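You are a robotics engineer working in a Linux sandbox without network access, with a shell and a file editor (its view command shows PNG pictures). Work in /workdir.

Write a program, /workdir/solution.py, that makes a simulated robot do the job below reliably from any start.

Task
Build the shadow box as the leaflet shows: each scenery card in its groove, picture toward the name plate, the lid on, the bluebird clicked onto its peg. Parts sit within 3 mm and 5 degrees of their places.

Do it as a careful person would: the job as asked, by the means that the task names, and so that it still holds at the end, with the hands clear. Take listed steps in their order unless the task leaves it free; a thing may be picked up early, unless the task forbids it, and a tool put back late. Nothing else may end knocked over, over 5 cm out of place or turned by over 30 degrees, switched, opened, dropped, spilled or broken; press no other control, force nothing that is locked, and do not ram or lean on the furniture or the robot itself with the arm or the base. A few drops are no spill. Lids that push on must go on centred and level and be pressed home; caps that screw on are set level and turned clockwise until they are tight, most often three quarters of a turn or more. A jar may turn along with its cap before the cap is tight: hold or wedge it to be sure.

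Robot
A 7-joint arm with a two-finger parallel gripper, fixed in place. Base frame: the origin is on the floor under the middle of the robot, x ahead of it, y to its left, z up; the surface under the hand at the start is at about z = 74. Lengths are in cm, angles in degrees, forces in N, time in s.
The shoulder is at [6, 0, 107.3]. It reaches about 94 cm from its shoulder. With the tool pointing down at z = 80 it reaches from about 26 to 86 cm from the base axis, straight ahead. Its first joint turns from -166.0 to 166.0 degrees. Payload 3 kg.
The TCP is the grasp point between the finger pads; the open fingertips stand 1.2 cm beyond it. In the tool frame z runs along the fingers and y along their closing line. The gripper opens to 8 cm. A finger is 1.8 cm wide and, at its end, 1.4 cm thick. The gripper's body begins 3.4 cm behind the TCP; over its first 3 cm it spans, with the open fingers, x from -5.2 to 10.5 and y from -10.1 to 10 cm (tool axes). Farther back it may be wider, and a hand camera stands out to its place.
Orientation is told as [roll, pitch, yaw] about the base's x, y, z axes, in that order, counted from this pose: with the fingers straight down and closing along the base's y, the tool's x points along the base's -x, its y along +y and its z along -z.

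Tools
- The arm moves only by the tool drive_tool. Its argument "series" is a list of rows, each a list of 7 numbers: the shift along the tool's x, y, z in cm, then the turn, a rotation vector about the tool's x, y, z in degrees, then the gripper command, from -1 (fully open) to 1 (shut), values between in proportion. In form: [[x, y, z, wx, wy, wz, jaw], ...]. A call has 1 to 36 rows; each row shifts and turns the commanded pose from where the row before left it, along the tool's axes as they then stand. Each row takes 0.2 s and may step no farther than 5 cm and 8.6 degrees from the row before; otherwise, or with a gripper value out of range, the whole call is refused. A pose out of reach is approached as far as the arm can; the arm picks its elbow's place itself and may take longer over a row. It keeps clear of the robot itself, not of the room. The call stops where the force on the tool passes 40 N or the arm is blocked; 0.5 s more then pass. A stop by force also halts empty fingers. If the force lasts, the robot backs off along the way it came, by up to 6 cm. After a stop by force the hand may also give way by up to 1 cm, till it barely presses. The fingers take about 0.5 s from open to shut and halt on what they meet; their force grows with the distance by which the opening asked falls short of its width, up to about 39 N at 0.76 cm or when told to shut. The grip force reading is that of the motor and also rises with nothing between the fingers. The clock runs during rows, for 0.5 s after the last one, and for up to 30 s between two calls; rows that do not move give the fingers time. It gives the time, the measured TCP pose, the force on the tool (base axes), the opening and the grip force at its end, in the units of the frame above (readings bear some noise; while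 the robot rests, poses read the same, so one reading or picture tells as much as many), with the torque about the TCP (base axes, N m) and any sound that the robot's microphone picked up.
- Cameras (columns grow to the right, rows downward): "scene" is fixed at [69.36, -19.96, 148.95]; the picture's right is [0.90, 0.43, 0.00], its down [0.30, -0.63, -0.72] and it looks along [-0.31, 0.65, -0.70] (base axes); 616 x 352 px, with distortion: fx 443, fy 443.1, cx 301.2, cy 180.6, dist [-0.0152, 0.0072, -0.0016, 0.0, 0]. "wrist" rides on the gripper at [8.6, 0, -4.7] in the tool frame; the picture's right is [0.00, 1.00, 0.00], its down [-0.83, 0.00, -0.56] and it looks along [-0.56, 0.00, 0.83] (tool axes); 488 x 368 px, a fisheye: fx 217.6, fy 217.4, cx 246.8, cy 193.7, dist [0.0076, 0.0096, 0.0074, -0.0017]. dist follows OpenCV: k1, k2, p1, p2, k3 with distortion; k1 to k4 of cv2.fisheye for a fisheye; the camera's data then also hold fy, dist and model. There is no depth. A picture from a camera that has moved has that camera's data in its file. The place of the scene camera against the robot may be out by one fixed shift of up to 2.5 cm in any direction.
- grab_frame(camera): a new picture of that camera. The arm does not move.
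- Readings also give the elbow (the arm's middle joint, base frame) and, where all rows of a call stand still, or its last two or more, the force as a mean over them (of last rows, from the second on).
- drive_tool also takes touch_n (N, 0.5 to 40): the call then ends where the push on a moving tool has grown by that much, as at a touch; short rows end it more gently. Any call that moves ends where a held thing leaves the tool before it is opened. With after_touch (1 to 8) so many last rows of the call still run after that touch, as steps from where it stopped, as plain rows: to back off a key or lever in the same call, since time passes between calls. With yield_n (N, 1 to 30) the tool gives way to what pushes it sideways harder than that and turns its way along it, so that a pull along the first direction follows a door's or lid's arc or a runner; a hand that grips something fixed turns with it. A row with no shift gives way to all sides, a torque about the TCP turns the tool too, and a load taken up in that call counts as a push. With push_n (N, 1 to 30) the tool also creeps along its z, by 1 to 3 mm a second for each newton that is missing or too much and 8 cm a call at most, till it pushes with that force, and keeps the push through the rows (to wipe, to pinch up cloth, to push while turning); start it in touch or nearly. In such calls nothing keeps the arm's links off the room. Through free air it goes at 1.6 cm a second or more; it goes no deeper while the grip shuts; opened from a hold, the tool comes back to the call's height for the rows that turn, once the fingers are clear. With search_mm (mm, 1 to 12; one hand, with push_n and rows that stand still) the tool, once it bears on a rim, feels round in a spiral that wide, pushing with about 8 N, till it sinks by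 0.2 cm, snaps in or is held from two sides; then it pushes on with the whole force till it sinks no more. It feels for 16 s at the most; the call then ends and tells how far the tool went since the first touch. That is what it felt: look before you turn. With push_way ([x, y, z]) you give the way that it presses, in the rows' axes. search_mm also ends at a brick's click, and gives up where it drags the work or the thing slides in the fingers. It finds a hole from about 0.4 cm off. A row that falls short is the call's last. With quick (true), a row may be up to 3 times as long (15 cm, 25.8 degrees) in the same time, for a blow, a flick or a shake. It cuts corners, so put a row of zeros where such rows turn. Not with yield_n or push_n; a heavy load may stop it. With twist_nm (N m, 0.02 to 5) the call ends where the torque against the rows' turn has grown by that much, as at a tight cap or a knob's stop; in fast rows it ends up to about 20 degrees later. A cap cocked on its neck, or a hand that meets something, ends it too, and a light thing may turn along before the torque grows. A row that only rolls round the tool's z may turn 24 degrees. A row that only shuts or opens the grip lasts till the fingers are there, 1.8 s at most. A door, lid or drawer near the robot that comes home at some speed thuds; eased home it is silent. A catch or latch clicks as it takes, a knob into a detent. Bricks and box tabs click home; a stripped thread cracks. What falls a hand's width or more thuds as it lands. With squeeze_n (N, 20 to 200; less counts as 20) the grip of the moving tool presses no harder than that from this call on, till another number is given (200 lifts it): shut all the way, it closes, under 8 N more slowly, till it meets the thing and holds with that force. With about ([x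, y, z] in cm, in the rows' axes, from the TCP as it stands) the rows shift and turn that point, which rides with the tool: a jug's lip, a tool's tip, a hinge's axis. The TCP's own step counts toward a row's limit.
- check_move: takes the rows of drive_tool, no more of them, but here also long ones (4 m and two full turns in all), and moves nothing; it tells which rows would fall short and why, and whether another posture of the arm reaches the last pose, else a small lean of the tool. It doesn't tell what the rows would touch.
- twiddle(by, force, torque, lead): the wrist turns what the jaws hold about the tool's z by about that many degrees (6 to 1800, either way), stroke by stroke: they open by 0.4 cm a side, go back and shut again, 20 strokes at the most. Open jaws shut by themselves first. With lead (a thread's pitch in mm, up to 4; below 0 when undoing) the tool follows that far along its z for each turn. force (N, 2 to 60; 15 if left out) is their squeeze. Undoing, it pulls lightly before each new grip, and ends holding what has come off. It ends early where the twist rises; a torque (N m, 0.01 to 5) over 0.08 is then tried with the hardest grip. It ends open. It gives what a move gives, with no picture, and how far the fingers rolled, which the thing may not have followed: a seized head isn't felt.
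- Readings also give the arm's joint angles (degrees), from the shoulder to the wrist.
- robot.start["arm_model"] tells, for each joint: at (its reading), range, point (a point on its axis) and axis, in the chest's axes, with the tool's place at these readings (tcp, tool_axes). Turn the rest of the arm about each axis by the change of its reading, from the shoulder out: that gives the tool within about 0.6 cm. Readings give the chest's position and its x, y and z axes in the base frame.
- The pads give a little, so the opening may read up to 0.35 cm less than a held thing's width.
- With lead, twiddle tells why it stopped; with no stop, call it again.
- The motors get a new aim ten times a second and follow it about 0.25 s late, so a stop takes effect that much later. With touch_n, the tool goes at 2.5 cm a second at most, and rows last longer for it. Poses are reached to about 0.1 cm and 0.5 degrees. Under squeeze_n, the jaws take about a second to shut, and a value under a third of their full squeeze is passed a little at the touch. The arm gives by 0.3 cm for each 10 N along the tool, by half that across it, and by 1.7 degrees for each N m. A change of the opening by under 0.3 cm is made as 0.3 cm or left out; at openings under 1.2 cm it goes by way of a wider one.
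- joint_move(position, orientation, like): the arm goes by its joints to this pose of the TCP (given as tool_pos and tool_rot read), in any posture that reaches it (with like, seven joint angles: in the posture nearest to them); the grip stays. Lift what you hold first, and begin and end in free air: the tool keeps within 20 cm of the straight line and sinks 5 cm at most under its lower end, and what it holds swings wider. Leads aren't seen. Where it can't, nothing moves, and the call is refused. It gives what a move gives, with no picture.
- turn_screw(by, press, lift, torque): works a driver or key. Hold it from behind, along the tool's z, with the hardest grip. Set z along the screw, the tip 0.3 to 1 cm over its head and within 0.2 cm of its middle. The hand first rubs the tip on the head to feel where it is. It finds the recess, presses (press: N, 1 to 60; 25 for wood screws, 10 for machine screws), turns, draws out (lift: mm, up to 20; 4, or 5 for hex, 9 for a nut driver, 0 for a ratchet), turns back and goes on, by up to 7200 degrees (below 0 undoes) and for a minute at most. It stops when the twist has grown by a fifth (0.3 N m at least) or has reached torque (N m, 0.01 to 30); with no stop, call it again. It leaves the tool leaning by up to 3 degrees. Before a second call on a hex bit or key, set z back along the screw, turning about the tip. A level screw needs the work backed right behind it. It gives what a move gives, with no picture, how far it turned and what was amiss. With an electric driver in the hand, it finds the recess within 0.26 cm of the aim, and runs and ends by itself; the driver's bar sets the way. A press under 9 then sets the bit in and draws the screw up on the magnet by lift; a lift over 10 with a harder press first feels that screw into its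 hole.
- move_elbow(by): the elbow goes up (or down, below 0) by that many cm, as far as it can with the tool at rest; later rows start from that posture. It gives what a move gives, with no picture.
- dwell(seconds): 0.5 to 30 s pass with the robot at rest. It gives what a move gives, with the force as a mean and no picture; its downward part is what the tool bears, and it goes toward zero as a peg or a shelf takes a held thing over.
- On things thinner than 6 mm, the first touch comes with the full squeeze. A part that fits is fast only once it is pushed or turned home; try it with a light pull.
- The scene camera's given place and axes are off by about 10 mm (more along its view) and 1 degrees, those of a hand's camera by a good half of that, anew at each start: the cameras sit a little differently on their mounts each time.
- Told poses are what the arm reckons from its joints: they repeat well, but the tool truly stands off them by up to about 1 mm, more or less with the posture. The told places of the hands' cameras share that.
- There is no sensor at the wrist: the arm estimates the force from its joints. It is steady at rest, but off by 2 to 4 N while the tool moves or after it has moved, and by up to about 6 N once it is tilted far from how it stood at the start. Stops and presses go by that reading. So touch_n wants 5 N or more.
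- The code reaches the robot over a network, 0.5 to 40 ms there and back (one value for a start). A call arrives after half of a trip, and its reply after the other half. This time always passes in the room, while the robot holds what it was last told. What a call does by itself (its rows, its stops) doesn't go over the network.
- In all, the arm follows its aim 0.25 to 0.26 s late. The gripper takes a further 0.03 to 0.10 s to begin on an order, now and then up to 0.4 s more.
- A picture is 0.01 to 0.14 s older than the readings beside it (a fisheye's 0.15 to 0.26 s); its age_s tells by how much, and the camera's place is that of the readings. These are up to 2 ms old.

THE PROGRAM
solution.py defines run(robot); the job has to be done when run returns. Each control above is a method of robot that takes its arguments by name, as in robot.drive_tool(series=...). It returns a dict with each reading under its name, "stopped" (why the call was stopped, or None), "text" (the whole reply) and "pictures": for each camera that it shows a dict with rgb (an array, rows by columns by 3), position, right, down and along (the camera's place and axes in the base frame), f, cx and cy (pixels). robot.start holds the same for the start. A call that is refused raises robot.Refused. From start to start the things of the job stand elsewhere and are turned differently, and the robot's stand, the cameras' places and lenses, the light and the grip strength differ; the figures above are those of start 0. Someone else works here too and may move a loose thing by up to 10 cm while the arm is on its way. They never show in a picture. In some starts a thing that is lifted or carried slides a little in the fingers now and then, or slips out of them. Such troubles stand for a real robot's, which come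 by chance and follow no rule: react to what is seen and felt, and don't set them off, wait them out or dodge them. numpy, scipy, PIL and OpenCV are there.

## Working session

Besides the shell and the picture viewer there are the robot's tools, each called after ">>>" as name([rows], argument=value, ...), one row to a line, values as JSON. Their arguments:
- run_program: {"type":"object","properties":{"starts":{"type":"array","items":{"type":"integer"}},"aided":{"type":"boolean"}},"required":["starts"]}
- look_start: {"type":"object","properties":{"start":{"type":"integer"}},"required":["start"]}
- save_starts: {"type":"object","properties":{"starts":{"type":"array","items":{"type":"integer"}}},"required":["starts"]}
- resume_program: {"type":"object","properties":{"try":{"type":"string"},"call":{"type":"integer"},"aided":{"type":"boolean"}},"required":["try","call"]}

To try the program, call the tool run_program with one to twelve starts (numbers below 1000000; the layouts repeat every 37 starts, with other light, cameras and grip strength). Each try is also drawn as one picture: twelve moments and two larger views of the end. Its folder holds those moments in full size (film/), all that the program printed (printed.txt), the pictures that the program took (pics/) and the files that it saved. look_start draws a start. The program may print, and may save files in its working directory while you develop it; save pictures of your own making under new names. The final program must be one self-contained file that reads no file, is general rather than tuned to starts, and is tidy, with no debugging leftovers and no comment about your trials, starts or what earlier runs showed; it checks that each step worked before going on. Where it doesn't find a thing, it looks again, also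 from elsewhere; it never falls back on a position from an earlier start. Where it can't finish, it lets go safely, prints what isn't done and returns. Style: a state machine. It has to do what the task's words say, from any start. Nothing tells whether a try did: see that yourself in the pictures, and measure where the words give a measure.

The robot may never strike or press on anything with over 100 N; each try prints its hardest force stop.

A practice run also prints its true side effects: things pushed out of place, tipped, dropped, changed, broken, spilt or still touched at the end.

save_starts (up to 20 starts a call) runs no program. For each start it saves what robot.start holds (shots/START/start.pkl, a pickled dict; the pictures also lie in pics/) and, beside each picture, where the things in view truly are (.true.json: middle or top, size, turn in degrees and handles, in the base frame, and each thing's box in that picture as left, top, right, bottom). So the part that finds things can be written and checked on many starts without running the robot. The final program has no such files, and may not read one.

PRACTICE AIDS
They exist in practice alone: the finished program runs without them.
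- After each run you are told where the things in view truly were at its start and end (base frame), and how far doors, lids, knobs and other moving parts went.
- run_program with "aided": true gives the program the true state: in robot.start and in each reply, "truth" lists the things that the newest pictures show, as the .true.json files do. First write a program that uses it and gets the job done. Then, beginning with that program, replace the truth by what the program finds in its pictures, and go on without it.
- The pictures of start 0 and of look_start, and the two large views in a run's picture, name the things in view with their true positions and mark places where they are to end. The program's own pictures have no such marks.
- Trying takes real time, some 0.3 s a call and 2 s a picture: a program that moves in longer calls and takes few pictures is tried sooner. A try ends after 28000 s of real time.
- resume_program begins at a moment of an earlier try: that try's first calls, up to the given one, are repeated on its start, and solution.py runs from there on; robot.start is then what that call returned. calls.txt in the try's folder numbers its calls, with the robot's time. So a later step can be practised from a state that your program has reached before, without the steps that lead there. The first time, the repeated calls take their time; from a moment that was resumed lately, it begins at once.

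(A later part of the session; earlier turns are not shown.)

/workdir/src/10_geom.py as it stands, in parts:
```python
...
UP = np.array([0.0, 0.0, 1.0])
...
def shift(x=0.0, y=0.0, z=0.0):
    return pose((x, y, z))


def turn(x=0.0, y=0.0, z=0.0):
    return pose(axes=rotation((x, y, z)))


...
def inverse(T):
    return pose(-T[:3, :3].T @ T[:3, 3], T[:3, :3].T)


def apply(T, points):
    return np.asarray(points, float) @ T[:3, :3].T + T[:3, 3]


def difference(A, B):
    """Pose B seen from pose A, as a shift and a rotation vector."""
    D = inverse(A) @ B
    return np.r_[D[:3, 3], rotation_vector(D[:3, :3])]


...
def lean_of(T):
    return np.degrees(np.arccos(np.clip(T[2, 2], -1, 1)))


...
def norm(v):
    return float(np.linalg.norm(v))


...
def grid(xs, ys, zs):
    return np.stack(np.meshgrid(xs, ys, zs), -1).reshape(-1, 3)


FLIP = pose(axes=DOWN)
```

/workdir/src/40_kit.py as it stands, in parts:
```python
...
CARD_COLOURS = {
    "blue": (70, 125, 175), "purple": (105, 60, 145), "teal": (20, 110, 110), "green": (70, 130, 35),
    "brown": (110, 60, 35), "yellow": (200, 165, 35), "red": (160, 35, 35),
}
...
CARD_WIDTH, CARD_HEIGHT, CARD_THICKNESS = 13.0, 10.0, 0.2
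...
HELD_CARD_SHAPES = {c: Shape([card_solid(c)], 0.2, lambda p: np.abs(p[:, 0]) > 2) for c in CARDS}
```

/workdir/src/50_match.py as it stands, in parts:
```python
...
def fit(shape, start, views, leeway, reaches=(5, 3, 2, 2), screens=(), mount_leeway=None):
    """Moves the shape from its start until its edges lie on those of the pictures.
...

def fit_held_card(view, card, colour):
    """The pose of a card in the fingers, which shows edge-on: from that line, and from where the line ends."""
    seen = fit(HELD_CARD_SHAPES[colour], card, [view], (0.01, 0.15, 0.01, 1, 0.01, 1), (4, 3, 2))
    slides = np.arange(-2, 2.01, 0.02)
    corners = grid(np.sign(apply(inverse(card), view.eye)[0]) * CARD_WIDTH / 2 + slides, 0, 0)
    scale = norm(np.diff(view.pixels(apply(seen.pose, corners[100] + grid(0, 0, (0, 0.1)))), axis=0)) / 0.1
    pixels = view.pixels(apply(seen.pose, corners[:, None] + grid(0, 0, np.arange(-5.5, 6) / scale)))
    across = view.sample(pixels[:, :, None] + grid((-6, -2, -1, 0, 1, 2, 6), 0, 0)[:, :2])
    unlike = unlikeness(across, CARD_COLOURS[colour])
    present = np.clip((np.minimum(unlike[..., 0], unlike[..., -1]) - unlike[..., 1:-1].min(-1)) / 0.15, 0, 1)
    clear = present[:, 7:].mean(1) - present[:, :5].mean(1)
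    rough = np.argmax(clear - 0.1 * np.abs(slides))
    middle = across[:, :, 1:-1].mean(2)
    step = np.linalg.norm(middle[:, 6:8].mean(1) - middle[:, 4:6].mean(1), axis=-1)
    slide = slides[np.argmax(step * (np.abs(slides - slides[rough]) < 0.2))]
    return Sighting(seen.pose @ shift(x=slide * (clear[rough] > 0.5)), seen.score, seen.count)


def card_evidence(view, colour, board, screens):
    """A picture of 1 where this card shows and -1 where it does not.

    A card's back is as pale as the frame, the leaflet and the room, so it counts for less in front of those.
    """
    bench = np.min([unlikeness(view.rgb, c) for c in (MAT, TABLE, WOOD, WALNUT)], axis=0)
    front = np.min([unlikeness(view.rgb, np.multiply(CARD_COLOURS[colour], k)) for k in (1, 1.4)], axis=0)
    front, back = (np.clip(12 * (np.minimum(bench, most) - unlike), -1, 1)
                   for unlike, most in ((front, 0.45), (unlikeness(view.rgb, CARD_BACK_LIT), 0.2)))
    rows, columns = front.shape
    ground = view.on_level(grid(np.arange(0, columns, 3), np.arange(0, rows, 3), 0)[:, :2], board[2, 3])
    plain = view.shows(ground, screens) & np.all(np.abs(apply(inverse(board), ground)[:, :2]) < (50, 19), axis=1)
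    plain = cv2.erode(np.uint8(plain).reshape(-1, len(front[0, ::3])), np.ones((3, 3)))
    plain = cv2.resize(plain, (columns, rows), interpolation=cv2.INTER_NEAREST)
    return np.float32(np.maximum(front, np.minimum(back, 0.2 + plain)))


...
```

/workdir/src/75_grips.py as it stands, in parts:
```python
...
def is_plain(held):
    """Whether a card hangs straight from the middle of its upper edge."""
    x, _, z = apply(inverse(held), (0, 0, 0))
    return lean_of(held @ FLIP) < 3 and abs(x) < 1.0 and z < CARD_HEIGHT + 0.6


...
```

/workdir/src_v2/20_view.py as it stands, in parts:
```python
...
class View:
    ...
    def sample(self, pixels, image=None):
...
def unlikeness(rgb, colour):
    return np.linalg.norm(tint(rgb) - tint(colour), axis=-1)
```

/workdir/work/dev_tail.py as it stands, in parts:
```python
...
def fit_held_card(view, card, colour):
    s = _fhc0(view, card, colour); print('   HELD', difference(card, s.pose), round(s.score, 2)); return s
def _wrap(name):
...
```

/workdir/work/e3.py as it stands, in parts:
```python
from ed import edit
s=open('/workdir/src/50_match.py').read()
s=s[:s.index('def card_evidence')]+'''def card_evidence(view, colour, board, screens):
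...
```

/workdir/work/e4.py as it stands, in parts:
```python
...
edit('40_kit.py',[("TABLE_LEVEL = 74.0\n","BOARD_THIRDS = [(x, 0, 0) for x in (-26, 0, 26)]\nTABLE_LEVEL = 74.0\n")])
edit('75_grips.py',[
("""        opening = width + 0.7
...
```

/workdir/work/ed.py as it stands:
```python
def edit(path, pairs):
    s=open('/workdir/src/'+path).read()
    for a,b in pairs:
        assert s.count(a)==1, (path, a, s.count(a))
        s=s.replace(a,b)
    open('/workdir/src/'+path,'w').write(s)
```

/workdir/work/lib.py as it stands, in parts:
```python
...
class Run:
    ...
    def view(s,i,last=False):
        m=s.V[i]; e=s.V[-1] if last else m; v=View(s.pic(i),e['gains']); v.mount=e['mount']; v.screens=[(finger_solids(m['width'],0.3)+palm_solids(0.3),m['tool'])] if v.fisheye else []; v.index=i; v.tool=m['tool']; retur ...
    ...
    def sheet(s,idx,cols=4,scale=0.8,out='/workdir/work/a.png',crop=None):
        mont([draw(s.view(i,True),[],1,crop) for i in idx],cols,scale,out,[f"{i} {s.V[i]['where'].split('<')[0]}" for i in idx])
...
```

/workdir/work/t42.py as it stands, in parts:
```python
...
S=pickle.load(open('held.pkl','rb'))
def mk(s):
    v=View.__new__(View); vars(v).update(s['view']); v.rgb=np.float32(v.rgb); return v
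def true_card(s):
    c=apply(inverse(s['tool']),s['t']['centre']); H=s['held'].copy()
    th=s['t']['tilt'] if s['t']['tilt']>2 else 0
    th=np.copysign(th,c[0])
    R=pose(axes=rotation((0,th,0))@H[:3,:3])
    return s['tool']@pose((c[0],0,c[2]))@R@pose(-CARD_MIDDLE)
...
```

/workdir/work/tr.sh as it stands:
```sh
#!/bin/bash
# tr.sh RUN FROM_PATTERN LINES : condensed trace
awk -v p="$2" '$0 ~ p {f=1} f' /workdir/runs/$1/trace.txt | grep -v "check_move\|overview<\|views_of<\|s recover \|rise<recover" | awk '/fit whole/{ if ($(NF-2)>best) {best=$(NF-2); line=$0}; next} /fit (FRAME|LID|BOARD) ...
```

View /workdir/work/a.png

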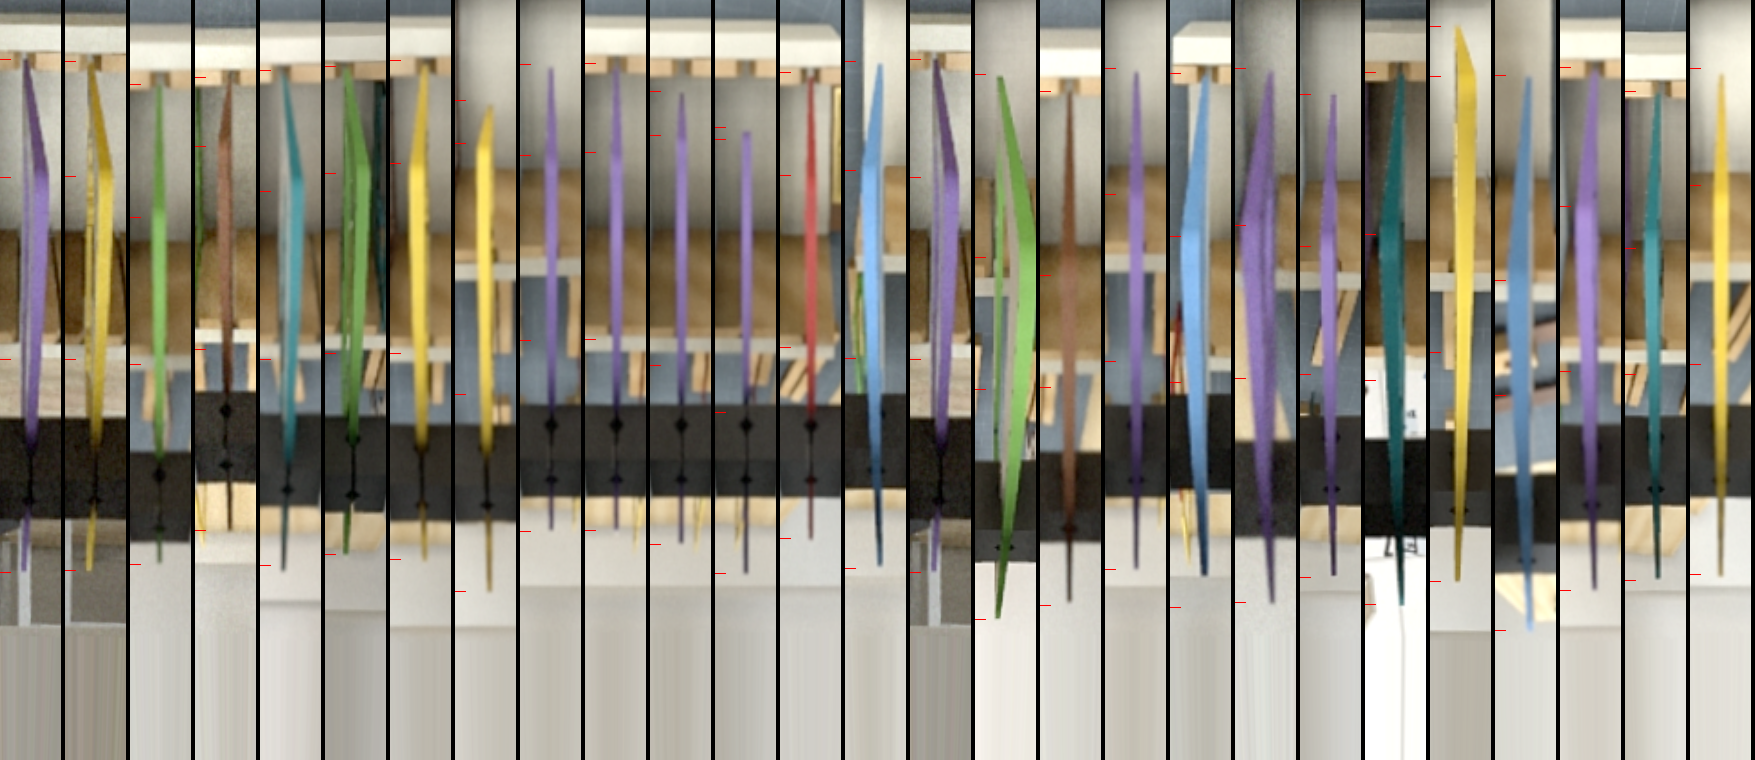

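```bash
cd /workdir/work; cat > e1.py <<'E'
from ed import edit
import re
s=open('/workdir/src/50_match.py').read()
a=s.index('def fit_held_card'); b=s.index('def card_evidence')
new='''def line_end(view, card, colour, corners, inward):
    """Of these places for a corner of a card that shows edge-on, the one at which its line ends; or None."""
    middle = corners[len(corners) // 2]
    scale = norm(np.diff(view.pixels(apply(card, [middle, middle + 0.1 * inward])), axis=0)) / 0.1
    pixels = view.pixels(apply(card, corners[:, None] + np.arange(-5.5, 6)[:, None] / scale * inward))
    across = view.sample(pixels[:, :, None] + grid((-6, -2, -1, 0, 1, 2, 6), 0, 0)[:, :2])
    unlike = np.minimum(*(unlikeness(across, np.multiply(CARD_COLOURS[colour], light)) for light in (1, 0.4)))
    present = np.clip((np.minimum(unlike[..., 0], unlike[..., -1]) - unlike[..., 1:-1].min(-1)) / 0.15, 0, 1)
    clear = present[:, 7:].mean(1) - present[:, :5].mean(1)
    rough = np.argmax(clear - 0.05 * np.linalg.norm(corners - middle, axis=1))
    line = across[:, :, 1:-1].mean(2)
    step = np.linalg.norm(line[:, 6:8].mean(1) - line[:, 4:6].mean(1), axis=-1)
    near = np.linalg.norm(pixels[:, 6] - pixels[rough, 6], axis=1) < 3
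    return corners[np.argmax(step * near)] if clear[rough] > 0.4 else None


def fit_held_card(view, card, colour):
    """The pose of a card in the fingers, which shows edge-on: from that line, and from where the line ends.

    The card may have slid down or turned about the pads, but hardly ever moves far along its upper edge.
    """
    def fit_line(start):
        return fit(HELD_CARD_SHAPES[colour], start, [view], (0.01, 0.15, 0.01, 1, 0.01, 1), (4, 3, 2))

    def moved(x):
        return card @ shift(x[0], 0, CARD_HEIGHT + x[1]) @ turn(y=x[2]) @ shift(z=-CARD_HEIGHT)

    def misses(x):
        rows = [view.pixels(apply(moved(x), corner))[1] - view.pixels(apply(card, end))[1]
                for corner, end in zip(corners, ends) if end is not None]
        return [*rows, x[0] / 0.15, x[1] / 1.0, 2 * np.sqrt(np.hypot(x[2], 1) - 1) * np.sign(x[2]) / 1.4]

    card, slides = fit_line(card).pose, np.arange(-2.5, 2.51, 0.02)
    side = np.sign(apply(inverse(card), view.eye)[0])
    corners = np.array([(side * CARD_WIDTH / 2, 0, 0), (-side * CARD_WIDTH / 2, 0, CARD_HEIGHT)])
    ends = (line_end(view, card, colour, corners[0] + grid(slides, 0, 0), UP),
            line_end(view, card, colour, corners[1] + grid(0, 0, slides), np.array([side, 0, 0])))
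    return fit_line(moved(least_squares(misses, np.zeros(3)).x))


'''
open('/workdir/src/50_match.py','w').write(s[:a]+new+s[b:])
E
python3 e1.py; cat > t43.py <<'E'
from t42 import *
out=[]
for s in S:
    if s['run']=='031_start16' and s['col']=='brown': continue
    v=mk(s); card=s['tool']@s['held']
    H=s['held']; 
    seen=fit_held_card(v,card,s['col']); T=true_card(s)
    d=difference(T,seen.pose); d0=difference(T,card)
    out.append(np.r_[d[0],d[2],d[4],d0[0],d0[2]])
    if abs(d[0])>0.17 or abs(d[2])>0.3 or abs(d[4])>1.5 or abs(d0[2])>0.4 or seen.score<0.55: print(s['run'],s['i'],s['col'],'err',d[[0,2,4]],'before',d0[[0,2,4]],'tilt',s['t']['tilt'],round(seen.score,2))
out=np.array(out); print(np.median(out,0),np.percentile(np.abs(out),90,axis=0))
E
python3 t43.py
```

```text
014_start0 13 blue err [ 0.36  0.16 -1.43] before [-0.02 -0.05  0.  ] tilt 0 0.81
014_start0 18 purple err [ 0.34  0.12 -1.51] before [-0.05 -0.04  0.  ] tilt 0 0.78
014_start0 23 teal err [ 0.3   0.16 -1.56] before [-0.1  -0.11  0.  ] tilt 0 0.83
014_start0 28 green err [ 0.31  0.13 -1.39] before [-0.06 -0.01  0.  ] tilt 0 0.83
014_start0 38 yellow err [ 0.21  0.12 -1.  ] before [-0.07  0.01  0.  ] tilt 1 0.74
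014_start0 43 red err [ 0.24  0.11 -1.  ] before [-0.04  0.    0.  ] tilt 0 0.88
014_start1 13 blue err [ 0.31  0.44 -1.52] before [-0.09 -0.05  0.  ] tilt 0 0.78
014_start1 18 purple err [ 0.24  0.13 -1.15] before [-0.09  0.11  0.  ] tilt 0 0.78
014_start1 28 green err [ 0.26  0.19 -1.34] before [-0.1   0.01  0.  ] tilt 0 0.8
014_start1 33 brown err [ 0.18  0.1  -0.93] before [-0.09 -0.01  0.  ] tilt 0 0.83
014_start1 38 yellow err [ 0.31  0.21 -1.49] before [-0.09 -0.06  0.  ] tilt 0 0.79
014_start1 43 red err [ 0.2   0.17 -1.11] before [-0.11  0.05  0.  ] tilt 0 0.78
014_start12 13 blue err [ 0.27  0.21 -1.12] before [-0.04  0.05  0.  ] tilt 0 0.81
014_start12 17 purple err [-0.02  0.04  0.2 ] before [0.05 0.59 0.  ] tilt 0 0.69
014_start12 18 purple err [ 0.28  0.06 -0.75] before [0.06 0.53 0.  ] tilt 1 0.69
014_start12 23 teal err [ 0.39  0.18 -1.1 ] before [0.09 0.07 0.  ] tilt 0 0.79
014_start12 27 green err [0.1  0.23 0.16] before [0.16 0.64 0.  ] tilt 0 0.75
014_start12 28 green err [-0.22  0.15  0.68] before [-0.02  0.67  0.  ] tilt 0 0.74
014_start12 32 brown err [ 0.07  0.1  -0.14] before [0.03 0.5  0.  ] tilt 1 0.74
014_start12 33 brown err [-0.01  0.11  0.19] before [0.05 0.44 0.  ] tilt 1 0.74
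014_start12 37 yellow err [-0.02  0.03  0.54] before [0.15 0.77 0.  ] tilt 0 0.77
014_start12 38 yellow err [-0.05 -0.02  0.28] before [0.05 0.72 0.  ] tilt 0 0.78
014_start2 13 blue err [ 0.21  0.16 -1.02] before [-0.08  0.04  0.  ] tilt 0 0.7
014_start2 18 purple err [ 0.28  0.25 -1.44] before [-0.11  0.07  0.  ] tilt 0 0.66
014_start2 23 teal err [ 0.19  0.11 -1.2 ] before [-0.14  0.01  0.  ] tilt 0 0.66
014_start2 43 red err [ 0.2   0.17 -1.09] before [-0.11  0.08  0.  ] tilt 0 0.78
014_start3 13 blue err [ 0.4   0.26 -1.6 ] before [-0.02  0.03  0.  ] tilt 0 0.77
014_start3 18 purple err [ 0.27  0.12 -1.36] before [-0.1  -0.08  0.  ] tilt 0 0.71
014_start3 23 teal err [ 0.44  0.23 -2.02] before [-0.07  0.01  0.  ] tilt 0 0.71
014_start3 38 yellow err [ 0.34  0.2  -1.46] before [-0.06  0.    0.  ] tilt 0 0.66
014_start3 43 red err [ 0.28  0.13 -1.17] before [-0.05  0.07  0.  ] tilt 0 0.74
014_start4 18 purple err [ 0.28  0.17 -1.63] before [-0.15  0.04  0.  ] tilt 0 0.75
014_start4 23 teal err [ 0.39  0.22 -1.99] before [-0.1  -0.17  0.  ] tilt 0 0.8
014_start4 28 green err [ 0.21  0.19 -1.13] before [-0.11  0.03  0.  ] tilt 0 0.83
014_start4 43 red err [ 0.21  0.14 -1.06] before [-0.09 -0.05  0.  ] tilt 1 0.83
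014_start5 13 blue err [ 0.46  0.12 -1.83] before [-0.02 -0.1   0.  ] tilt 0 0.91
014_start5 18 purple err [ 0.41  0.14 -1.54] before [-0.   -0.01  0.  ] tilt 0 0.95
014_start5 23 teal err [ 0.46  0.13 -2.07] before [-0.06 -0.11  0.  ] tilt 0 0.92
014_start5 27 green err [-0.05 -0.15 -0.07] before [-0.06  1.33  0.  ] tilt 1 0.89
014_start5 28 green err [ 0.17 -0.01  0.06] before [0.21 1.4  0.  ] tilt 0 0.87
014_start7 16 blue err [ 0.37  0.19 -1.9 ] before [-0.1  -0.06  0.  ] tilt 0 0.82
014_start7 21 purple err [ 0.31  0.13 -1.73] before [-0.13 -0.03  0.  ] tilt 1 0.81
014_start7 26 teal err [ 0.23  0.06 -1.03] before [-0.06  0.04  0.  ] tilt 0 0.8
014_start7 31 green err [ 0.29  0.14 -1.54] before [-0.11 -0.06  0.  ] tilt 0 0.76
014_start7 46 red err [ 0.37  0.1  -1.4 ] before [-0.01 -0.04  0.  ] tilt 0 0.89
014_start8 13 blue err [ 0.44  0.2  -1.81] before [-0.03 -0.02  0.  ] tilt 0 0.73
014_start8 18 purple err [ 0.42  0.2  -1.63] before [-0.01  0.06  0.  ] tilt 0 0.71
014_start8 23 teal err [ 0.42  0.18 -1.56] before [ 0.01 -0.    0.  ] tilt 0 0.73
014_start8 28 green err [ 0.39  0.18 -1.57] before [-0.03 -0.03  0.  ] tilt 0 0.75
014_start8 43 red err [ 0.27  0.11 -0.93] before [-0.  0.  0.] tilt 0 0.81
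014_start9 18 purple err [ 0.21  0.14 -1.31] before [-0.15 -0.01  0.  ] tilt 0 0.89
014_start9 23 teal err [ 0.27  0.17 -1.29] before [-0.08  0.04  0.  ] tilt 0 0.97
014_start9 27 green err [-0.22 -0.04 -0.02] before [-0.23 -0.08  0.  ] tilt 0 0.98
023_start2 12 blue err [-0.17 -0.51 -0.39] before [-0.3  -0.08  0.  ] tilt 0 0.59
023_start2 13 blue err [ 0.16 -0.69 -0.91] before [-0.1  -0.02  0.  ] tilt 0 0.53
023_start3 13 blue err [ 0.28 -0.85 -1.06] before [-0.01 -0.    0.  ] tilt 0 0.54
023_start3 18 purple err [ 0.4   0.2  -1.66] before [-0.03  0.02  0.  ] tilt 0 0.72
023_start3 23 teal err [ 0.33  0.13 -1.32] before [-0.03  0.    0.  ] tilt 0 0.73
023_start7 12 blue err [-0.32 -1.46  1.15] before [0.01 0.04 0.  ] tilt 0 0.58
023_start7 13 blue err [ 0.16 -1.19 -0.63] before [-0.02  0.08  0.  ] tilt 0 0.61
023_start7 40 purple err [-0.38  0.36  1.78] before [ 0.07 -0.08  0.  ] tilt 1 0.57
023_start7 53 teal err [ 0.27  0.08 -1.37] before [-0.1  -0.02  0.  ] tilt 0 0.83
023_start7 58 green err [ 0.24  0.13 -1.23] before [-0.1  -0.05  0.  ] tilt 0 0.79
023_start7 103 brown err [-0.02 -0.06 -1.31] before [ 0.38  0.44 -3.  ] tilt 3 0.81
023_start7 104 brown err [ 0.24  0.25 -3.49] before [ 0.08  0.48 -3.  ] tilt 3 0.79
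024_start0 12 blue err [-0.32 -1.21  0.92] before [-0.05 -0.06  0.  ] tilt 0 0.59
024_start0 13 blue err [ 0.24 -0.93 -0.98] before [-0.04 -0.02  0.  ] tilt 1 0.53
024_start0 38 blue err [-0.21 -1.23  0.61] before [-0.01 -0.04  0.  ] tilt 0 0.7
024_start0 39 blue err [ 0.15 -1.04 -0.78] before [-0.07 -0.06  0.  ] tilt 0 0.55
024_start0 44 purple err [ 0.42  0.23 -1.86] before [-0.05  0.03  0.  ] tilt 0 0.77
024_start0 49 teal err [ 0.27  0.09 -1.18] before [-0.05 -0.01  0.  ] tilt 0 0.87
024_start0 54 green err [ 0.4   0.14 -1.68] before [-0.03 -0.14  0.  ] tilt 0 0.83
024_start0 69 red err [ 0.26  0.08 -1.12] before [-0.05 -0.09  0.  ] tilt 0 0.87
024_start1 13 blue err [ 0.18 -0.84 -1.24] before [-0.15 -0.01  0.  ] tilt 0 0.67
024_start12 18 purple err [ 0.34  0.23 -1.18] before [0.02 0.14 0.  ] tilt 0 0.72
024_start12 23 teal err [ 0.38  0.19 -1.29] before [0.04 0.09 0.  ] tilt 0 0.74
024_start12 28 green err [-0.19  0.17  1.01] before [0.09 0.04 0.  ] tilt 0 0.68
024_start12 43 red err [-0.24  0.24  1.06] before [0.06 0.21 0.  ] tilt 0 0.74
024_start13 13 blue err [-0.15 -0.77  0.8 ] before [ 0.08 -0.1   0.  ] tilt 0 0.63
024_start13 18 purple err [ 0.33  0.28 -1.58] before [-0.09  0.05  0.  ] tilt 1 0.77
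024_start13 23 teal err [ 0.22  0.17 -1.24] before [-0.12 -0.    0.  ] tilt 0 0.69
024_start13 28 green err [ 0.23  0.15 -1.25] before [-0.12 -0.04  0.  ] tilt 0 0.74
024_start13 43 red err [ 0.17  0.17 -1.09] before [-0.14 -0.06  0.  ] tilt 0 0.76
024_start4 13 blue err [ 0.13 -0.59 -0.75] before [-0.08 -0.03  0.  ] tilt 0 0.6
024_start4 18 purple err [ 0.28  0.24 -1.58] before [-0.13  0.01  0.  ] tilt 0 0.81
024_start4 19 purple err [ 0.05  0.43 -6.04] before [-1.16 -0.05  0.  ] tilt 0 0.66
024_start4 21 purple err [ 0.23  0.13 -1.26] before [-0.11 -0.08  0.  ] tilt 0 0.81
024_start4 26 teal err [ 0.29  0.23 -1.71] before [-0.15 -0.06  0.  ] tilt 0 0.8
024_start4 31 green err [ 0.19  0.15 -0.8 ] before [-0.05  0.12  0.  ] tilt 0 0.8
024_start4 46 red err [ 0.22  0.21 -1.34] before [-0.15  0.03  0.  ] tilt 0 0.83
024_start6 12 blue err [-0.12 -0.98  0.62] before [ 0.09 -0.05  0.  ] tilt 0 0.77
024_start6 13 blue err [ 0.35 -0.65 -1.26] before [0.01 0.   0.  ] tilt 0 0.71
024_start6 18 purple err [ 0.49  0.11 -1.75] before [ 0.04 -0.05  0.  ] tilt 0 0.81
024_start6 23 teal err [ 0.44  0.2  -1.73] before [-0.    0.06  0.  ] tilt 0 0.85
024_start6 28 green err [ 0.38  0.18 -1.55] before [-0.04 -0.12  0.  ] tilt 0 0.87
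031_start0 13 blue err [ 0.25  0.06 -1.28] before [-0.09 -0.05  0.  ] tilt 0 0.85
031_start0 18 purple err [ 0.39  0.13 -1.51] before [-0.   -0.03  0.  ] tilt 0 0.84
031_start0 23 teal err [ 0.23  0.12 -0.99] before [-0.05  0.04  0.  ] tilt 0 0.85
031_start0 28 green err [ 0.3   0.11 -1.33] before [-0.06 -0.08  0.  ] tilt 0 0.84
031_start0 38 yellow err [ 0.26  0.1  -1.05] before [-0.03  0.07  0.  ] tilt 0 0.79
031_start0 43 red err [ 0.26  0.11 -1.41] before [-0.12 -0.05  0.  ] tilt 0 0.83
031_start1 12 blue err [-0.09  0.37  0.41] before [0.04 0.09 0.  ] tilt 0 0.75
031_start1 13 blue err [ 0.41  0.41 -2.01] before [-0.1   0.05  0.  ] tilt 0 0.81
031_start1 18 purple err [ 0.29  0.19 -1.17] before [-0.04  0.13  0.  ] tilt 0 0.8
031_start1 23 teal err [ 0.38  0.23 -1.55] before [-0.03  0.04  0.  ] tilt 0 0.79
031_start1 28 green err [ 0.2   0.13 -1.08] before [-0.1   0.06  0.  ] tilt 0 0.78
031_start1 33 brown err [ 0.17  0.08 -0.89] before [-0.09  0.04  0.  ] tilt 0 0.85
031_start1 38 yellow err [ 0.34  0.34 -1.43] before [-0.05  0.01  0.  ] tilt 0 0.73
031_start1 43 red err [ 0.23  0.12 -1.12] before [-0.09 -0.01  0.  ] tilt 0 0.78
031_start10 26 purple err [ 0.39  0.18 -1.71] before [-0.05 -0.08  0.  ] tilt 0 0.79
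031_start10 31 teal err [ 0.38  0.09 -1.45] before [-0.01 -0.11  0.  ] tilt 0 0.74
031_start10 36 green err [ 0.21  0.1  -1.15] before [-0.12 -0.11  0.  ] tilt 0 0.75
031_start10 46 yellow err [ 0.36  0.08 -1.49] before [-0.03 -0.18  0.  ] tilt 0 0.73
031_start11 13 blue err [-0.34  0.14  1.15] before [-0.02 -0.04  0.  ] tilt 0 0.8
031_start11 18 purple err [ 0.45  0.24 -1.89] before [-0.02  0.02  0.  ] tilt 0 0.88
031_start11 23 teal err [ 0.37  0.23 -1.68] before [-0.07 -0.    0.  ] tilt 0 0.87
031_start11 28 green err [ 0.26  0.17 -1.03] before [-0.03  0.02  0.  ] tilt 0 0.89
031_start11 37 yellow err [ 0.08  0.64 -8.82] before [-1.62 -0.01  0.  ] tilt 0 0.62
031_start11 39 yellow err [ 0.28  0.19 -1.15] before [-0.05  0.    0.  ] tilt 0 0.85
031_start16 13 blue err [ 0.29 -0.03 -0.98] before [ 0.01 -0.07  0.  ] tilt 0 0.83
031_start16 18 purple err [ 0.4   0.03 -1.41] before [ 0.03 -0.12  0.  ] tilt 0 0.67
031_start16 23 teal err [ 0.29 -0.03 -1.24] before [-0.04 -0.24  0.  ] tilt 0 0.74
031_start16 28 green err [ 0.39  0.1  -1.36] before [0.02 0.05 0.  ] tilt 0 0.71
031_start16 44 yellow err [ 0.26  0.04 -1.01] before [-0.02 -0.06  0.  ] tilt 0 0.66
031_start17 13 blue err [ 0.41  0.36 -1.89] before [-0.06  0.16  0.  ] tilt 0 0.72
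031_start17 18 purple err [ 0.31  0.21 -1.33] before [-0.05  0.04  0.  ] tilt 0 0.65
031_start17 22 teal err [-0.1   0.1   0.28] before [-0.    0.49  0.  ] tilt 1 0.81
031_start17 23 teal err [ 0.26  0.33 -1.11] before [-0.05  0.51  0.  ] tilt 1 0.72
031_start17 28 green err [ 0.36  0.21 -1.23] before [0.03 0.03 0.  ] tilt 0 0.56
031_start17 33 brown err [ 0.3   0.27 -1.45] before [-0.08  0.07  0.  ] tilt 0 0.69
031_start17 38 yellow err [ 0.31  0.27 -1.48] before [-0.09  0.03  0.  ] tilt 1 0.67
031_start17 43 red err [ 0.37  0.29 -1.45] before [-0.01  0.09  0.  ] tilt 0 0.6
031_start23 13 blue err [-0.35  0.29  1.73] before [ 0.09 -0.    0.  ] tilt 0 0.8
031_start23 18 purple err [ 0.31  0.18 -1.42] before [-0.08  0.05  0.  ] tilt 0 0.82
031_start23 23 teal err [ 0.29  0.19 -1.45] before [-0.1   0.02  0.  ] tilt 0 0.9
031_start23 28 green err [ 0.24  0.06 -1.13] before [-0.08 -0.07  0.  ] tilt 0 0.84
031_start23 43 red err [ 0.22  0.22 -1.31] before [-0.14  0.11  0.  ] tilt 0 0.88
031_start29 13 blue err [-0.35  0.22  1.42] before [0.02 0.06 0.  ] tilt 0 0.75
031_start29 18 purple err [ 0.28  0.17 -1.34] before [-0.08 -0.02  0.  ] tilt 0 0.63
031_start29 23 teal err [ 0.48  0.47 -1.94] before [ 0.   -0.01  0.  ] tilt 0 0.61
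031_start29 38 green err [-0.18  0.06  0.88] before [0.09 0.17 0.  ] tilt 0 0.73
031_start29 48 yellow err [-0.04 -2.38  0.01] before [-0.02  0.01  0.  ] tilt 0 0.6
031_start29 53 red err [ 0.22  0.13 -1.12] before [-0.1  -0.01  0.  ] tilt 0 0.76
031_start30 12 blue err [-0.22 -0.    0.28] before [-0.13  0.1   0.  ] tilt 0 0.92
031_start30 18 purple err [ 0.27  0.15 -1.62] before [-0.15  0.01  0.  ] tilt 0 0.81
031_start30 23 teal err [ 0.28  0.17 -1.42] before [-0.1   0.01  0.  ] tilt 0 0.86
031_start30 37 yellow err [-0.18  0.01  0.1 ] before [-0.14  1.2   0.  ] tilt 0 0.8
031_start30 38 yellow err [-0.16 -0.03  0.48] before [-0.    1.18  0.  ] tilt 0 0.79
031_start30 42 yellow err [-0.08  0.05 -1.02] before [ 1.31  1.08 -9.  ] tilt 9 0.78
031_start30 43 yellow err [-0.17 -0.06  0.39] before [-0.05 -0.12  0.  ] tilt 0 0.83
031_start30 49 red err [ 0.25  0.21 -1.53] before [-0.15 -0.11  0.  ] tilt 0 0.86
031_start5 33 purple err [ 0.45  0.1  -1.86] before [-0.03 -0.17  0.  ] tilt 0 0.86
031_start5 38 teal err [ 0.46  0.27 -2.2 ] before [-0.08 -0.11  0.  ] tilt 0 0.85
031_start5 43 green err [ 0.29  0.06 -1.27] before [-0.07 -0.25  0.  ] tilt 0 0.94
031_start5 52 brown err [-0.14 -0.25  1.85] before [-0.46 -0.18  3.  ] tilt 3 0.94
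031_start5 53 brown err [-0.17 -0.35  3.06] before [-0.14 -0.23  3.  ] tilt 3 0.87
031_start6 13 blue err [ 0.44  0.18 -1.87] before [-0.03 -0.    0.  ] tilt 0 0.81
031_start6 18 purple err [ 0.61  0.32 -2.48] before [ 0.02 -0.01  0.  ] tilt 0 0.76
031_start6 23 teal err [ 0.44  0.16 -1.94] before [-0.05 -0.09  0.  ] tilt 1 0.81
031_start6 28 green err [ 0.42  0.13 -1.48] before [ 0.02 -0.1   0.  ] tilt 1 0.84
031_start6 43 red err [ 0.26  0.06 -1.33] before [-0.11 -0.11  0.  ] tilt 0 0.87
031_start9 17 purple err [-0.12 -0.1   0.08] before [-0.08  1.57  0.  ] tilt 0 0.95
031_start9 18 purple err [ 0.3   0.14 -0.77] before [0.08 1.59 0.  ] tilt 0 0.89
031_start9 22 purple err [-0.05 -0.06 -0.64] before [ 1.    1.81 -7.  ] tilt 7 0.96
031_start9 23 purple err [-0.01 -0.03 -0.48] before [ 1.06  1.85 -7.  ] tilt 7 0.96
031_start9 27 purple err [ 0.51  0.31 -4.64] before [  2.72   2.42 -20.  ] tilt 20 0.93
031_start9 28 purple err [ 0.41  0.28 -3.64] before [  2.65   2.35 -19.  ] tilt 19 0.98
031_start9 32 purple err [  1.4    0.61 -11.06] before [  3.6    2.66 -27.  ] tilt 27 0.8
031_start9 33 purple err [ 1.29  0.59 -9.75] before [  3.56   2.64 -26.  ] tilt 26 0.97
031_start9 37 purple err [ 0.25  0.22 -2.64] before [  2.67   2.34 -19.  ] tilt 19 0.98
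031_start9 38 purple err [ 0.34  0.18 -2.8 ] before [  2.74   2.29 -19.  ] tilt 19 0.94
031_start9 42 purple err [ 0.91  0.44 -6.75] before [  3.29   2.37 -23.  ] tilt 23 0.9
031_start9 43 purple err [ 0.89  0.44 -6.91] before [  3.25   2.35 -23.  ] tilt 23 0.97
031_start9 47 purple err [  2.25   0.82 -14.37] before [  4.3    2.94 -30.  ] tilt 30 0.62
031_start9 48 purple err [  4.24   3.72 -31.33] before [  4.28   2.93 -30.  ] tilt 30 0.55
031_start9 64 teal err [ 0.21  0.11 -1.37] before [-0.16 -0.15  0.  ] tilt 0 0.96
031_start9 69 green err [ 0.27  0.17 -1.48] before [-0.12 -0.1   0.  ] tilt 0 0.9
031_start9 78 yellow err [-0.24 -0.   -0.07] before [-0.26 -0.03  0.  ] tilt 0 0.98
031_start9 79 yellow err [ 0.23  0.19 -1.36] before [-0.13 -0.04  0.  ] tilt 0 0.92
031_start9 83 red err [-0.18 -0.13  1.58] before [0.24 1.37 0.  ] tilt 0 0.95
031_start9 84 red err [ 0.2   0.15 -0.51] before [0.06 1.42 0.  ] tilt 0 0.89
[-0.01  0.02 -0.07 -0.04 -0.  ] [0.38 0.27 1.65 0.17 0.19]
```

```bash
cd /workdir/work; cat > t43.py <<'E'
from t42 import *
out=[]
for k,s in enumerate(S):
    if s['run']=='031_start16' and s['col']=='brown': continue
    if s['col']=='blue' and s['run'][:3] in('023','024'): continue
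    if k and S[k-1]['run']==s['run'] and S[k-1]['i']==s['i']-1: continue
    v=mk(s); card=s['tool']@s['held']
    seen=fit_held_card(v,card,s['col']); T=true_card(s)
    d=difference(T,seen.pose); d0=difference(T,card)
    out.append(np.r_[d[0],d[2],d[4],d0[0],d0[2]])
    if abs(d[0])>0.2 or abs(d[2])>0.3 or abs(d[4])>1.5 or seen.score<0.55: print(s['run'],s['i'],s['col'],'err',d[[0,2,4]],'before',d0[[0,2,4]],'tilt',s['t']['tilt'],round(seen.score,2))
out=np.array(out); print(len(out),np.median(out,0),np.percentile(np.abs(out),90,axis=0))
E
python3 t43.py
```

```text
014_start9 27 green err [-0.22 -0.04 -0.02] before [-0.23 -0.08  0.  ] tilt 0 0.98
031_start1 12 blue err [-0.09  0.37  0.41] before [0.04 0.09 0.  ] tilt 0 0.75
031_start11 37 yellow err [ 0.08  0.64 -8.82] before [-1.62 -0.01  0.  ] tilt 0 0.62
031_start30 12 blue err [-0.22 -0.    0.28] before [-0.13  0.1   0.  ] tilt 0 0.92
031_start5 52 brown err [-0.14 -0.25  1.85] before [-0.46 -0.18  3.  ] tilt 3 0.94
031_start9 27 purple err [ 0.51  0.31 -4.64] before [  2.72   2.42 -20.  ] tilt 20 0.93
031_start9 32 purple err [  1.4    0.61 -11.06] before [  3.6    2.66 -27.  ] tilt 27 0.8
031_start9 37 purple err [ 0.25  0.22 -2.64] before [  2.67   2.34 -19.  ] tilt 19 0.98
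031_start9 42 purple err [ 0.91  0.44 -6.75] before [  3.29   2.37 -23.  ] tilt 23 0.9
031_start9 47 purple err [  2.25   0.82 -14.37] before [  4.3    2.94 -30.  ] tilt 30 0.62
031_start9 78 yellow err [-0.24 -0.   -0.07] before [-0.26 -0.03  0.  ] tilt 0 0.98
031_start9 83 red err [-0.18 -0.13  1.58] before [0.24 1.37 0.  ] tilt 0 0.95
190 [-0.06 -0.04  0.11 -0.02  0.  ] [0.15 0.17 0.58 0.22 0.2 ]
```

```bash
cd /workdir; work/tr.sh 031_start11 "pick_card yellow" 24 | cut -c1-170; work/tr.sh 024_start4 "pick_card purple" 22 | cut -c1-170
```

```text
== [20] pick_card yellow @136
#138 239s pick_card 11r  p[27.72, 67.95, 92.64] r[0.0, -12.2, 135.0] F[-0.3, 0.8, -1.2] w7.97 q7 -58.1  
#140 240s pick_card 4r  p[30.71, 70.75, 91.56] r[0.3, -11.9, 134.9] F[-1.1, -0.2, -1.2] w7.97 q7 -59.6  
  fit yellow v[35, 36] pick_card at [29.63 75.61 74.93] yaw -45.21 lean 0.42 moved [-0.15  0.15  0.02  0.42  0.   -0.04] score 0.85 n 424
#142 242s take<pick_card 6r  p[32.46, 72.73, 87.63] r[-0.2, -11.9, 134.6] F[0.3, 0.0, -1.4] w2.4 q7 -60.5  
#143 244s feel<take<pick_card 6r {t: 8.0} p[32.42, 72.75, 84.69] r[-0.2, -12.0, 134.6] F[-1.0, -0.3, -1.8] w2.4 q7 -60.6  
#144 247s grip<shut_on<take 7r {sq: 20} p[32.48, 72.75, 84.69] r[0.0, -12.0, 134.6] F[-1.9, -0.6, -1.8] w0.14 q7 -60.8  
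#145 248s grip<shut_on<take 5r {sq: 200} p[32.47, 72.73, 84.7] r[0.1, -12.0, 134.7] F[-1.3, -0.9, -1.4] w0.12 q7 -60.9  
#146 250s pick_card 7r  p[32.46, 72.74, 86.86] r[0.0, -12.0, 134.6] F[-1.1, 0.5, -1.7] w0.12 q7 -60.7  
== [21] slot_card yellow @146
== [22] regrip_card yellow @146
#148 254s regrip_card 14r  p[22.41, 61.4, 87.65] r[0.1, -11.7, 134.9] F[-0.3, 0.1, -0.9] w0.12 q7 -56.4  
#149 256s feel<regrip_card 15r {t: 8.0} p[22.42, 61.45, 86.24] r[0.0, -12.2, 135.0] F[-0.8, 0.2, -1.2] w0.12 q7 -56.4 TOUCH@7
#150 257s feel<regrip_card 11r {t: 8.0} p[22.44, 61.49, 86.19] r[-0.1, -12.1, 135.1] F[0.0, -0.1, -0.7] w0.12 q7 -56.3 TOUCH@3
#151 259s grip<let_go<regrip_card 5r {sq: 200} p[22.44, 61.44, 86.17] r[-0.1, -12.1, 135.1] F[-0.6, 0.5, -0.8] w1.22 q7 -56.3  
#152 261s regrip_card 7r  p[19.53, 64.36, 84.21] r[-0.1, 0.4, 135.0] F[-0.1, -1.1, -0.3] w1.22 q7 -43.4  
#153 263s grip<shut_on<regrip_card 7r {sq: 20} p[19.54, 64.36, 84.22] r[-0.1, 0.4, 135.0] F[-0.3, -1.2, -0.5] w0.19 q7 -43.4  
#154 264s grip<shut_on<regrip_card 5r {sq: 200} p[19.54, 64.36, 84.23] r[-0.1, 0.4, 135.0] F[-0.4, -0.9, -0.4] w0.19 q7 -43.4  
== [23] slot_card yellow @154
#155 268s slot_card 16r  p[46.43, 48.95, 98.79] r[0.2, 0.6, 134.6] F[-0.2, 0.0, -1.2] w0.19 q7 -77.3  
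  fit FRAME v[37] fit_frame<track_frame<slot_card at [52.64 49.51 74.9 ] yaw -45.16 lean 0.01 moved [-0.   -0.   -0.   -0.    0.    0.01] score 0.82 n 1124
  fit held v[37] fit_held_card<fit_held_card<slot_card at [46.44 48.9  89.48] yaw -45.28 lean 0.42 moved [ 0.   -0.04  0.   -0.2  -0.    0.15] score 0.60 n 285
   HELD [ 1.56 -0.03  0.   -0.2  -0.    0.15] 0.6
== [24] regrip_card yellow @156
== [6] pick_card purple @46
#48 84s pick_card 9r  p[13.68, 53.49, 92.16] r[0.0, 0.0, 136.2] F[1.3, -0.5, 1.3] w8.0 q7 -44.4  
#50 85s pick_card 4r  p[16.5, 56.55, 91.09] r[0.2, 0.1, 136.6] F[1.3, -1.4, 1.6] w8.0 q7 -44.4  
  fit purple v[15, 16] pick_card at [18.17 58.26 74.89] yaw -43.77 lean 0.16 moved [ 0.   -0.01  0.03 -0.16 -0.01 -0.02] score 0.92 n 436
#52 87s take<pick_card 6r  p[18.12, 58.22, 87.19] r[0.1, 0.1, 136.2] F[0.2, -1.0, 1.4] w2.42 q7 -42.2  
#53 89s feel<take<pick_card 7r {t: 8.0} p[18.17, 58.31, 84.17] r[0.2, 0.1, 136.2] F[2.3, -0.3, 0.6] w2.42 q7 -40.5  
#54 90s grip<shut_on<take 5r {sq: 200} p[18.17, 58.31, 84.17] r[0.1, 0.1, 136.2] F[2.2, -0.2, 0.5] w0.2 q7 -40.5  
#55 92s pick_card 7r  p[18.21, 58.3, 86.37] r[0.2, 0.1, 136.2] F[1.3, -1.0, 0.1] w0.2 q7 -41.8  
== [7] slot_card purple @55
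#56 95s slot_card 13r  p[35.4, 55.25, 98.99] r[-0.1, 0.1, 135.8] F[0.7, -1.7, 0.6] w0.2 q7 -64.3  
  fit FRAME v[17] fit_frame<track_frame<slot_card at [35.   49.06 74.94] yaw -43.77 lean 0.00 moved [ 0.    0.   -0.01  0.   -0.    0.  ] score 0.80 n 1454
  fit held v[17] fit_held_card<fit_held_card<slot_card at [35.4  55.18 89.73] yaw -44.29 lean 0.05 moved [-0.   -0.02  0.   -0.12 -0.   -0.1 ] score 0.83 n 246
   HELD [-0.06 -0.02  0.   -0.12 -0.   -0.1 ] 0.83
#58 97s slot_card 5r  p[38.34, 52.54, 97.69] r[-0.1, 0.1, 136.3] F[0.8, -0.2, 0.5] w0.2 q7 -68.6  
  fit FRAME v[18] fit_frame<track_frame<slot_card at [35.01 49.1  74.91] yaw -43.82 lean 0.01 moved [-0.    0.   -0.01  0.   -0.   -0.01] score 0.86 n 1138
#60 100s feel<slot_card 13r {t: 10} p[38.33, 52.7, 95.53] r[-0.3, 0.5, 136.4] F[-1.1, 1.2, 3.8] w0.2 q7 -67.3 TOUCH@13
#61 102s feel<slot_card 4r {t: 10} p[38.34, 52.48, 95.07] r[-0.4, 0.3, 136.6] F[-0.3, 1.6, 8.7] w0.2 q7 -67.5  
#62 103s feel<slot_card 19r {t: 10} p[38.19, 52.71, 94.87] r[-0.5, 0.1, 136.6] F[-1.1, 2.8, 3.0] w0.2 q7 -67.2 TOUCH@3
#63 104s feel<slot_card 19r {t: 10} p[38.14, 52.86, 94.69] r[-0.8, 0.4, 136.5] F[-1.1, 1.9, 4.3] w0.2 q7 -66.6 TOUCH@3
#64 106s rise<slot_card 6r  p[38.31, 52.63, 96.82] r[-0.5, 0.0, 136.5] F[0.9, -0.7, 1.0] w0.2 q7 -68.2  
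== [8] regrip_card purple @64
#66 109s regrip_card 12r  p[26.04, 39.63, 87.14] r[-0.2, 0.2, 136.5] F[0.4, -1.3, 0.4] w0.2 q7 -67.2  
```

```bash
cd /workdir/work; cat > e2.py <<'E'
from ed import edit
edit('50_match.py',[('''    The card may have slid down or turned about the pads, but hardly ever moves far along its upper edge.
''','''    The ends leave open whether the card has turned about the pads or sits off centre; the line's width decides.
'''),('''    def misses(x):
        rows = [view.pixels(apply(moved(x), corner))[1] - view.pixels(apply(card, end))[1]
                for corner, end in zip(corners, ends) if end is not None]
        return [*rows, x[0] / 0.15, x[1] / 1.0, 2 * np.sqrt(np.hypot(x[2], 1) - 1) * np.sign(x[2]) / 1.4]
''','''    def misses(x, spread):
        rows = [view.pixels(apply(moved(x), corner))[1] - view.pixels(apply(card, end))[1]
                for corner, end in zip(corners, ends) if end is not None]
        return [*rows, *x / spread]
'''),('''    return fit_line(moved(least_squares(misses, np.zeros(3)).x))
''','''    shifted, turned = (fit_line(moved(least_squares(misses, np.zeros(3), args=(spread,)).x))
                       for spread in ((2, 1, 0.5), (0.1, 1, 12)))
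    return turned if turned.score > shifted.score + 0.02 else shifted
''')])
E
python3 e2.py; python3 t43.py
```

```text
014_start9 27 green err [-0.22 -0.04  0.  ] before [-0.23 -0.08  0.  ] tilt 0 0.98
024_start13 37 yellow err [-0.2  -0.13  1.91] before [ 0.14 -0.02  0.  ] tilt 0 0.75
031_start1 12 blue err [-0.09  0.39  0.01] before [0.04 0.09 0.  ] tilt 0 0.76
031_start30 12 blue err [-0.22  0.01 -0.  ] before [-0.13  0.1   0.  ] tilt 0 0.89
031_start9 22 purple err [ 0.03  0.18 -7.01] before [ 1.    1.81 -7.  ] tilt 7 0.95
031_start9 27 purple err [ 0.46  0.26 -3.49] before [  2.72   2.42 -20.  ] tilt 20 0.94
031_start9 32 purple err [ 1.36  0.56 -9.91] before [  3.6    2.66 -27.  ] tilt 27 0.95
031_start9 37 purple err [ 0.22  0.18 -1.51] before [  2.67   2.34 -19.  ] tilt 19 0.97
031_start9 42 purple err [ 0.87  0.39 -5.61] before [  3.29   2.37 -23.  ] tilt 23 0.88
031_start9 47 purple err [  2.31   1.55 -29.99] before [  4.3    2.94 -30.  ] tilt 30 0.66
031_start9 78 yellow err [-0.24 -0.    0.  ] before [-0.26 -0.03  0.  ] tilt 0 0.98
190 [-0.06 -0.03 -0.   -0.02  0.  ] [0.15 0.16 0.01 0.22 0.2 ]
```

```bash
cd /workdir/work; cat > e3.py <<'E'
from ed import edit
edit('50_match.py',[('def fit_held_card(view, card, colour):','def fit_held_card(view, card, colour, knocked):'),
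('''    The ends leave open whether the card has turned about the pads or sits off centre; the line's width decides.
''','''    It may have slid down. What the ends leave open is a turn about the pads if it was knocked, and else a shift.
'''),('def misses(x, spread):','def misses(x):'),("return [*rows, *x / spread]","return [*rows, *x / ((0.1, 1, 12) if knocked else (2, 1, 0.5))]"),
('''    shifted, turned = (fit_line(moved(least_squares(misses, np.zeros(3), args=(spread,)).x))
                       for spread in ((2, 1, 0.5), (0.1, 1, 12)))
    return turned if turned.score > shifted.score + 0.02 else shifted
''','''    return fit_line(moved(least_squares(misses, np.zeros(3)).x))
''')])
edit('75_grips.py',[('''    x, _, z = apply(inverse(held), (0, 0, 0))
    return lean_of(held @ FLIP) < 3 and abs(x) < 1.0 and z < CARD_HEIGHT + 0.6
''','''    return lean_of(held @ FLIP) < 3 and abs(inverse(held)[0, 3]) < 1.0
''')])
E
python3 e3.py; sed -i 's/def fit_held_card(view, card, colour):/def fit_held_card(view, card, colour, k):/; s/_fhc0(view, card, colour)/_fhc0(view, card, colour, k)/' dev_tail.py
cat > t44.py <<'E'
from lib import *
r=Run('031_start16')
idx=[i for i,m in enumerate(r.V) if m['where'].startswith(('sort_cards','pick_card'))]
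print([(i,r.V[i]['where'][:12]) for i in idx], r.V[-1]['gains'])
r.sheet([0,1,2,9,31,32],3,1.2)
E
python3 t44.py; grep -n "fit BOARD" ../runs/031_start16/trace.txt | head -5 | cut -c1-200; grep "pick_card at" ../runs/031_start16/trace.txt | head -8 | cut -c1-200
```

```text
[(9, 'sort_cards<s'), (10, 'pick_card'), (11, 'pick_card'), (15, 'pick_card'), (16, 'pick_card'), (20, 'pick_card'), (21, 'pick_card'), (25, 'pick_card'), (26, 'pick_card'), (30, 'pick_card'), (31, 'pick_card'), (41, 'pick_card'), (42, 'pick_card'), (46, 'pick_card'), (47, 'pick_card'), (66, 'pick_card'), (67, 'pick_card'), (71, 'pick_card'), (72, 'pick_card'), (79, 'pick_card'), (80, 'pick_card'), (84, 'pick_card'), (85, 'pick_card'), (104, 'pick_card'), (105, 'pick_card')] [1.25 1.22 1.23]
5:  fit BOARD v[0, 1, 2] find_board<survey at [32.77 51.26 74.9 ] yaw 137.91 lean 0.00 moved [-0.36 -0.   -0.   -0.    0.   -0.09] score 0.35 n 1559
6:  fit BOARD v[0, 1, 2] find_board<survey at [32.8  51.25 74.9 ] yaw -42.12 lean 0.00 moved [ 0.39  0.02  0.    0.    0.   -0.12] score 0.75 n 1728
7:  fit BOARD v[0, 1, 2] find_board<survey at [33.44 51.27 74.9 ] yaw -42.38 lean 0.01 moved [ 0.46  0.44  0.   -0.    0.   -0.27] score 0.81 n 1723
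32:  fit BOARD v[0, 1, 2] fitted<track_board<survey at [33.51 51.4  74.81] yaw -42.93 lean 0.12 moved [-0.04  0.14 -0.09 -0.01  0.12 -0.54] score 0.44 n 1641
33:  fit BOARD v[0, 1, 2] fitted<track_board<survey at [33.52 51.39 74.79] yaw -42.92 lean 0.18 moved [ 0.02 -0.   -0.02 -0.01  0.06  0.01] score 0.43 n 1640
  fit blue v[10, 11] pick_card at [15.19 82.37 74.87] yaw -43.17 lean 0.13 moved [-0.   -0.3   0.06  0.13 -0.01 -0.24] score 0.90 n 424
  fit purple v[15, 16] pick_card at [17.46 61.29 74.78] yaw -43.16 lean 0.06 moved [ 0.02 -0.19 -0.03  0.06 -0.01 -0.24] score 0.92 n 448
  fit teal v[20, 21] pick_card at [ 5.67 72.14 74.7 ] yaw -43.02 lean 0.47 moved [-0.01 -0.27 -0.11  0.47  0.   -0.1 ] score 0.87 n 445
  fit green v[25, 26] pick_card at [26.97 71.7  74.92] yaw -43.20 lean 0.82 moved [-0.11 -0.08  0.11  0.82 -0.01 -0.28] score 0.89 n 438
  fit brown v[30, 31] pick_card at [22.25 66.74 74.81] yaw -40.54 lean 1.14 moved [-0.19  0.07 -0.    1.14 -0.01  2.39] score 0.27 n 453
  fit yellow v[41, 42] pick_card at [10.23 77.21 74.78] yaw -42.94 lean 0.48 moved [-0.13 -0.37 -0.04  0.48  0.01 -0.29] score 0.91 n 438
  fit red v[46, 47] pick_card at [12.77 56.5  74.84] yaw -39.04 lean 2.32 moved [-0.23  0.12  0.01  2.32 -0.    3.61] score 0.33 n 455
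  fit red v[66, 67] pick_card at [12.7  56.18 74.59] yaw -41.91 lean 3.20 moved [-0.06  0.06 -0.06  3.2   0.01  0.78] score 0.60 n 439
```

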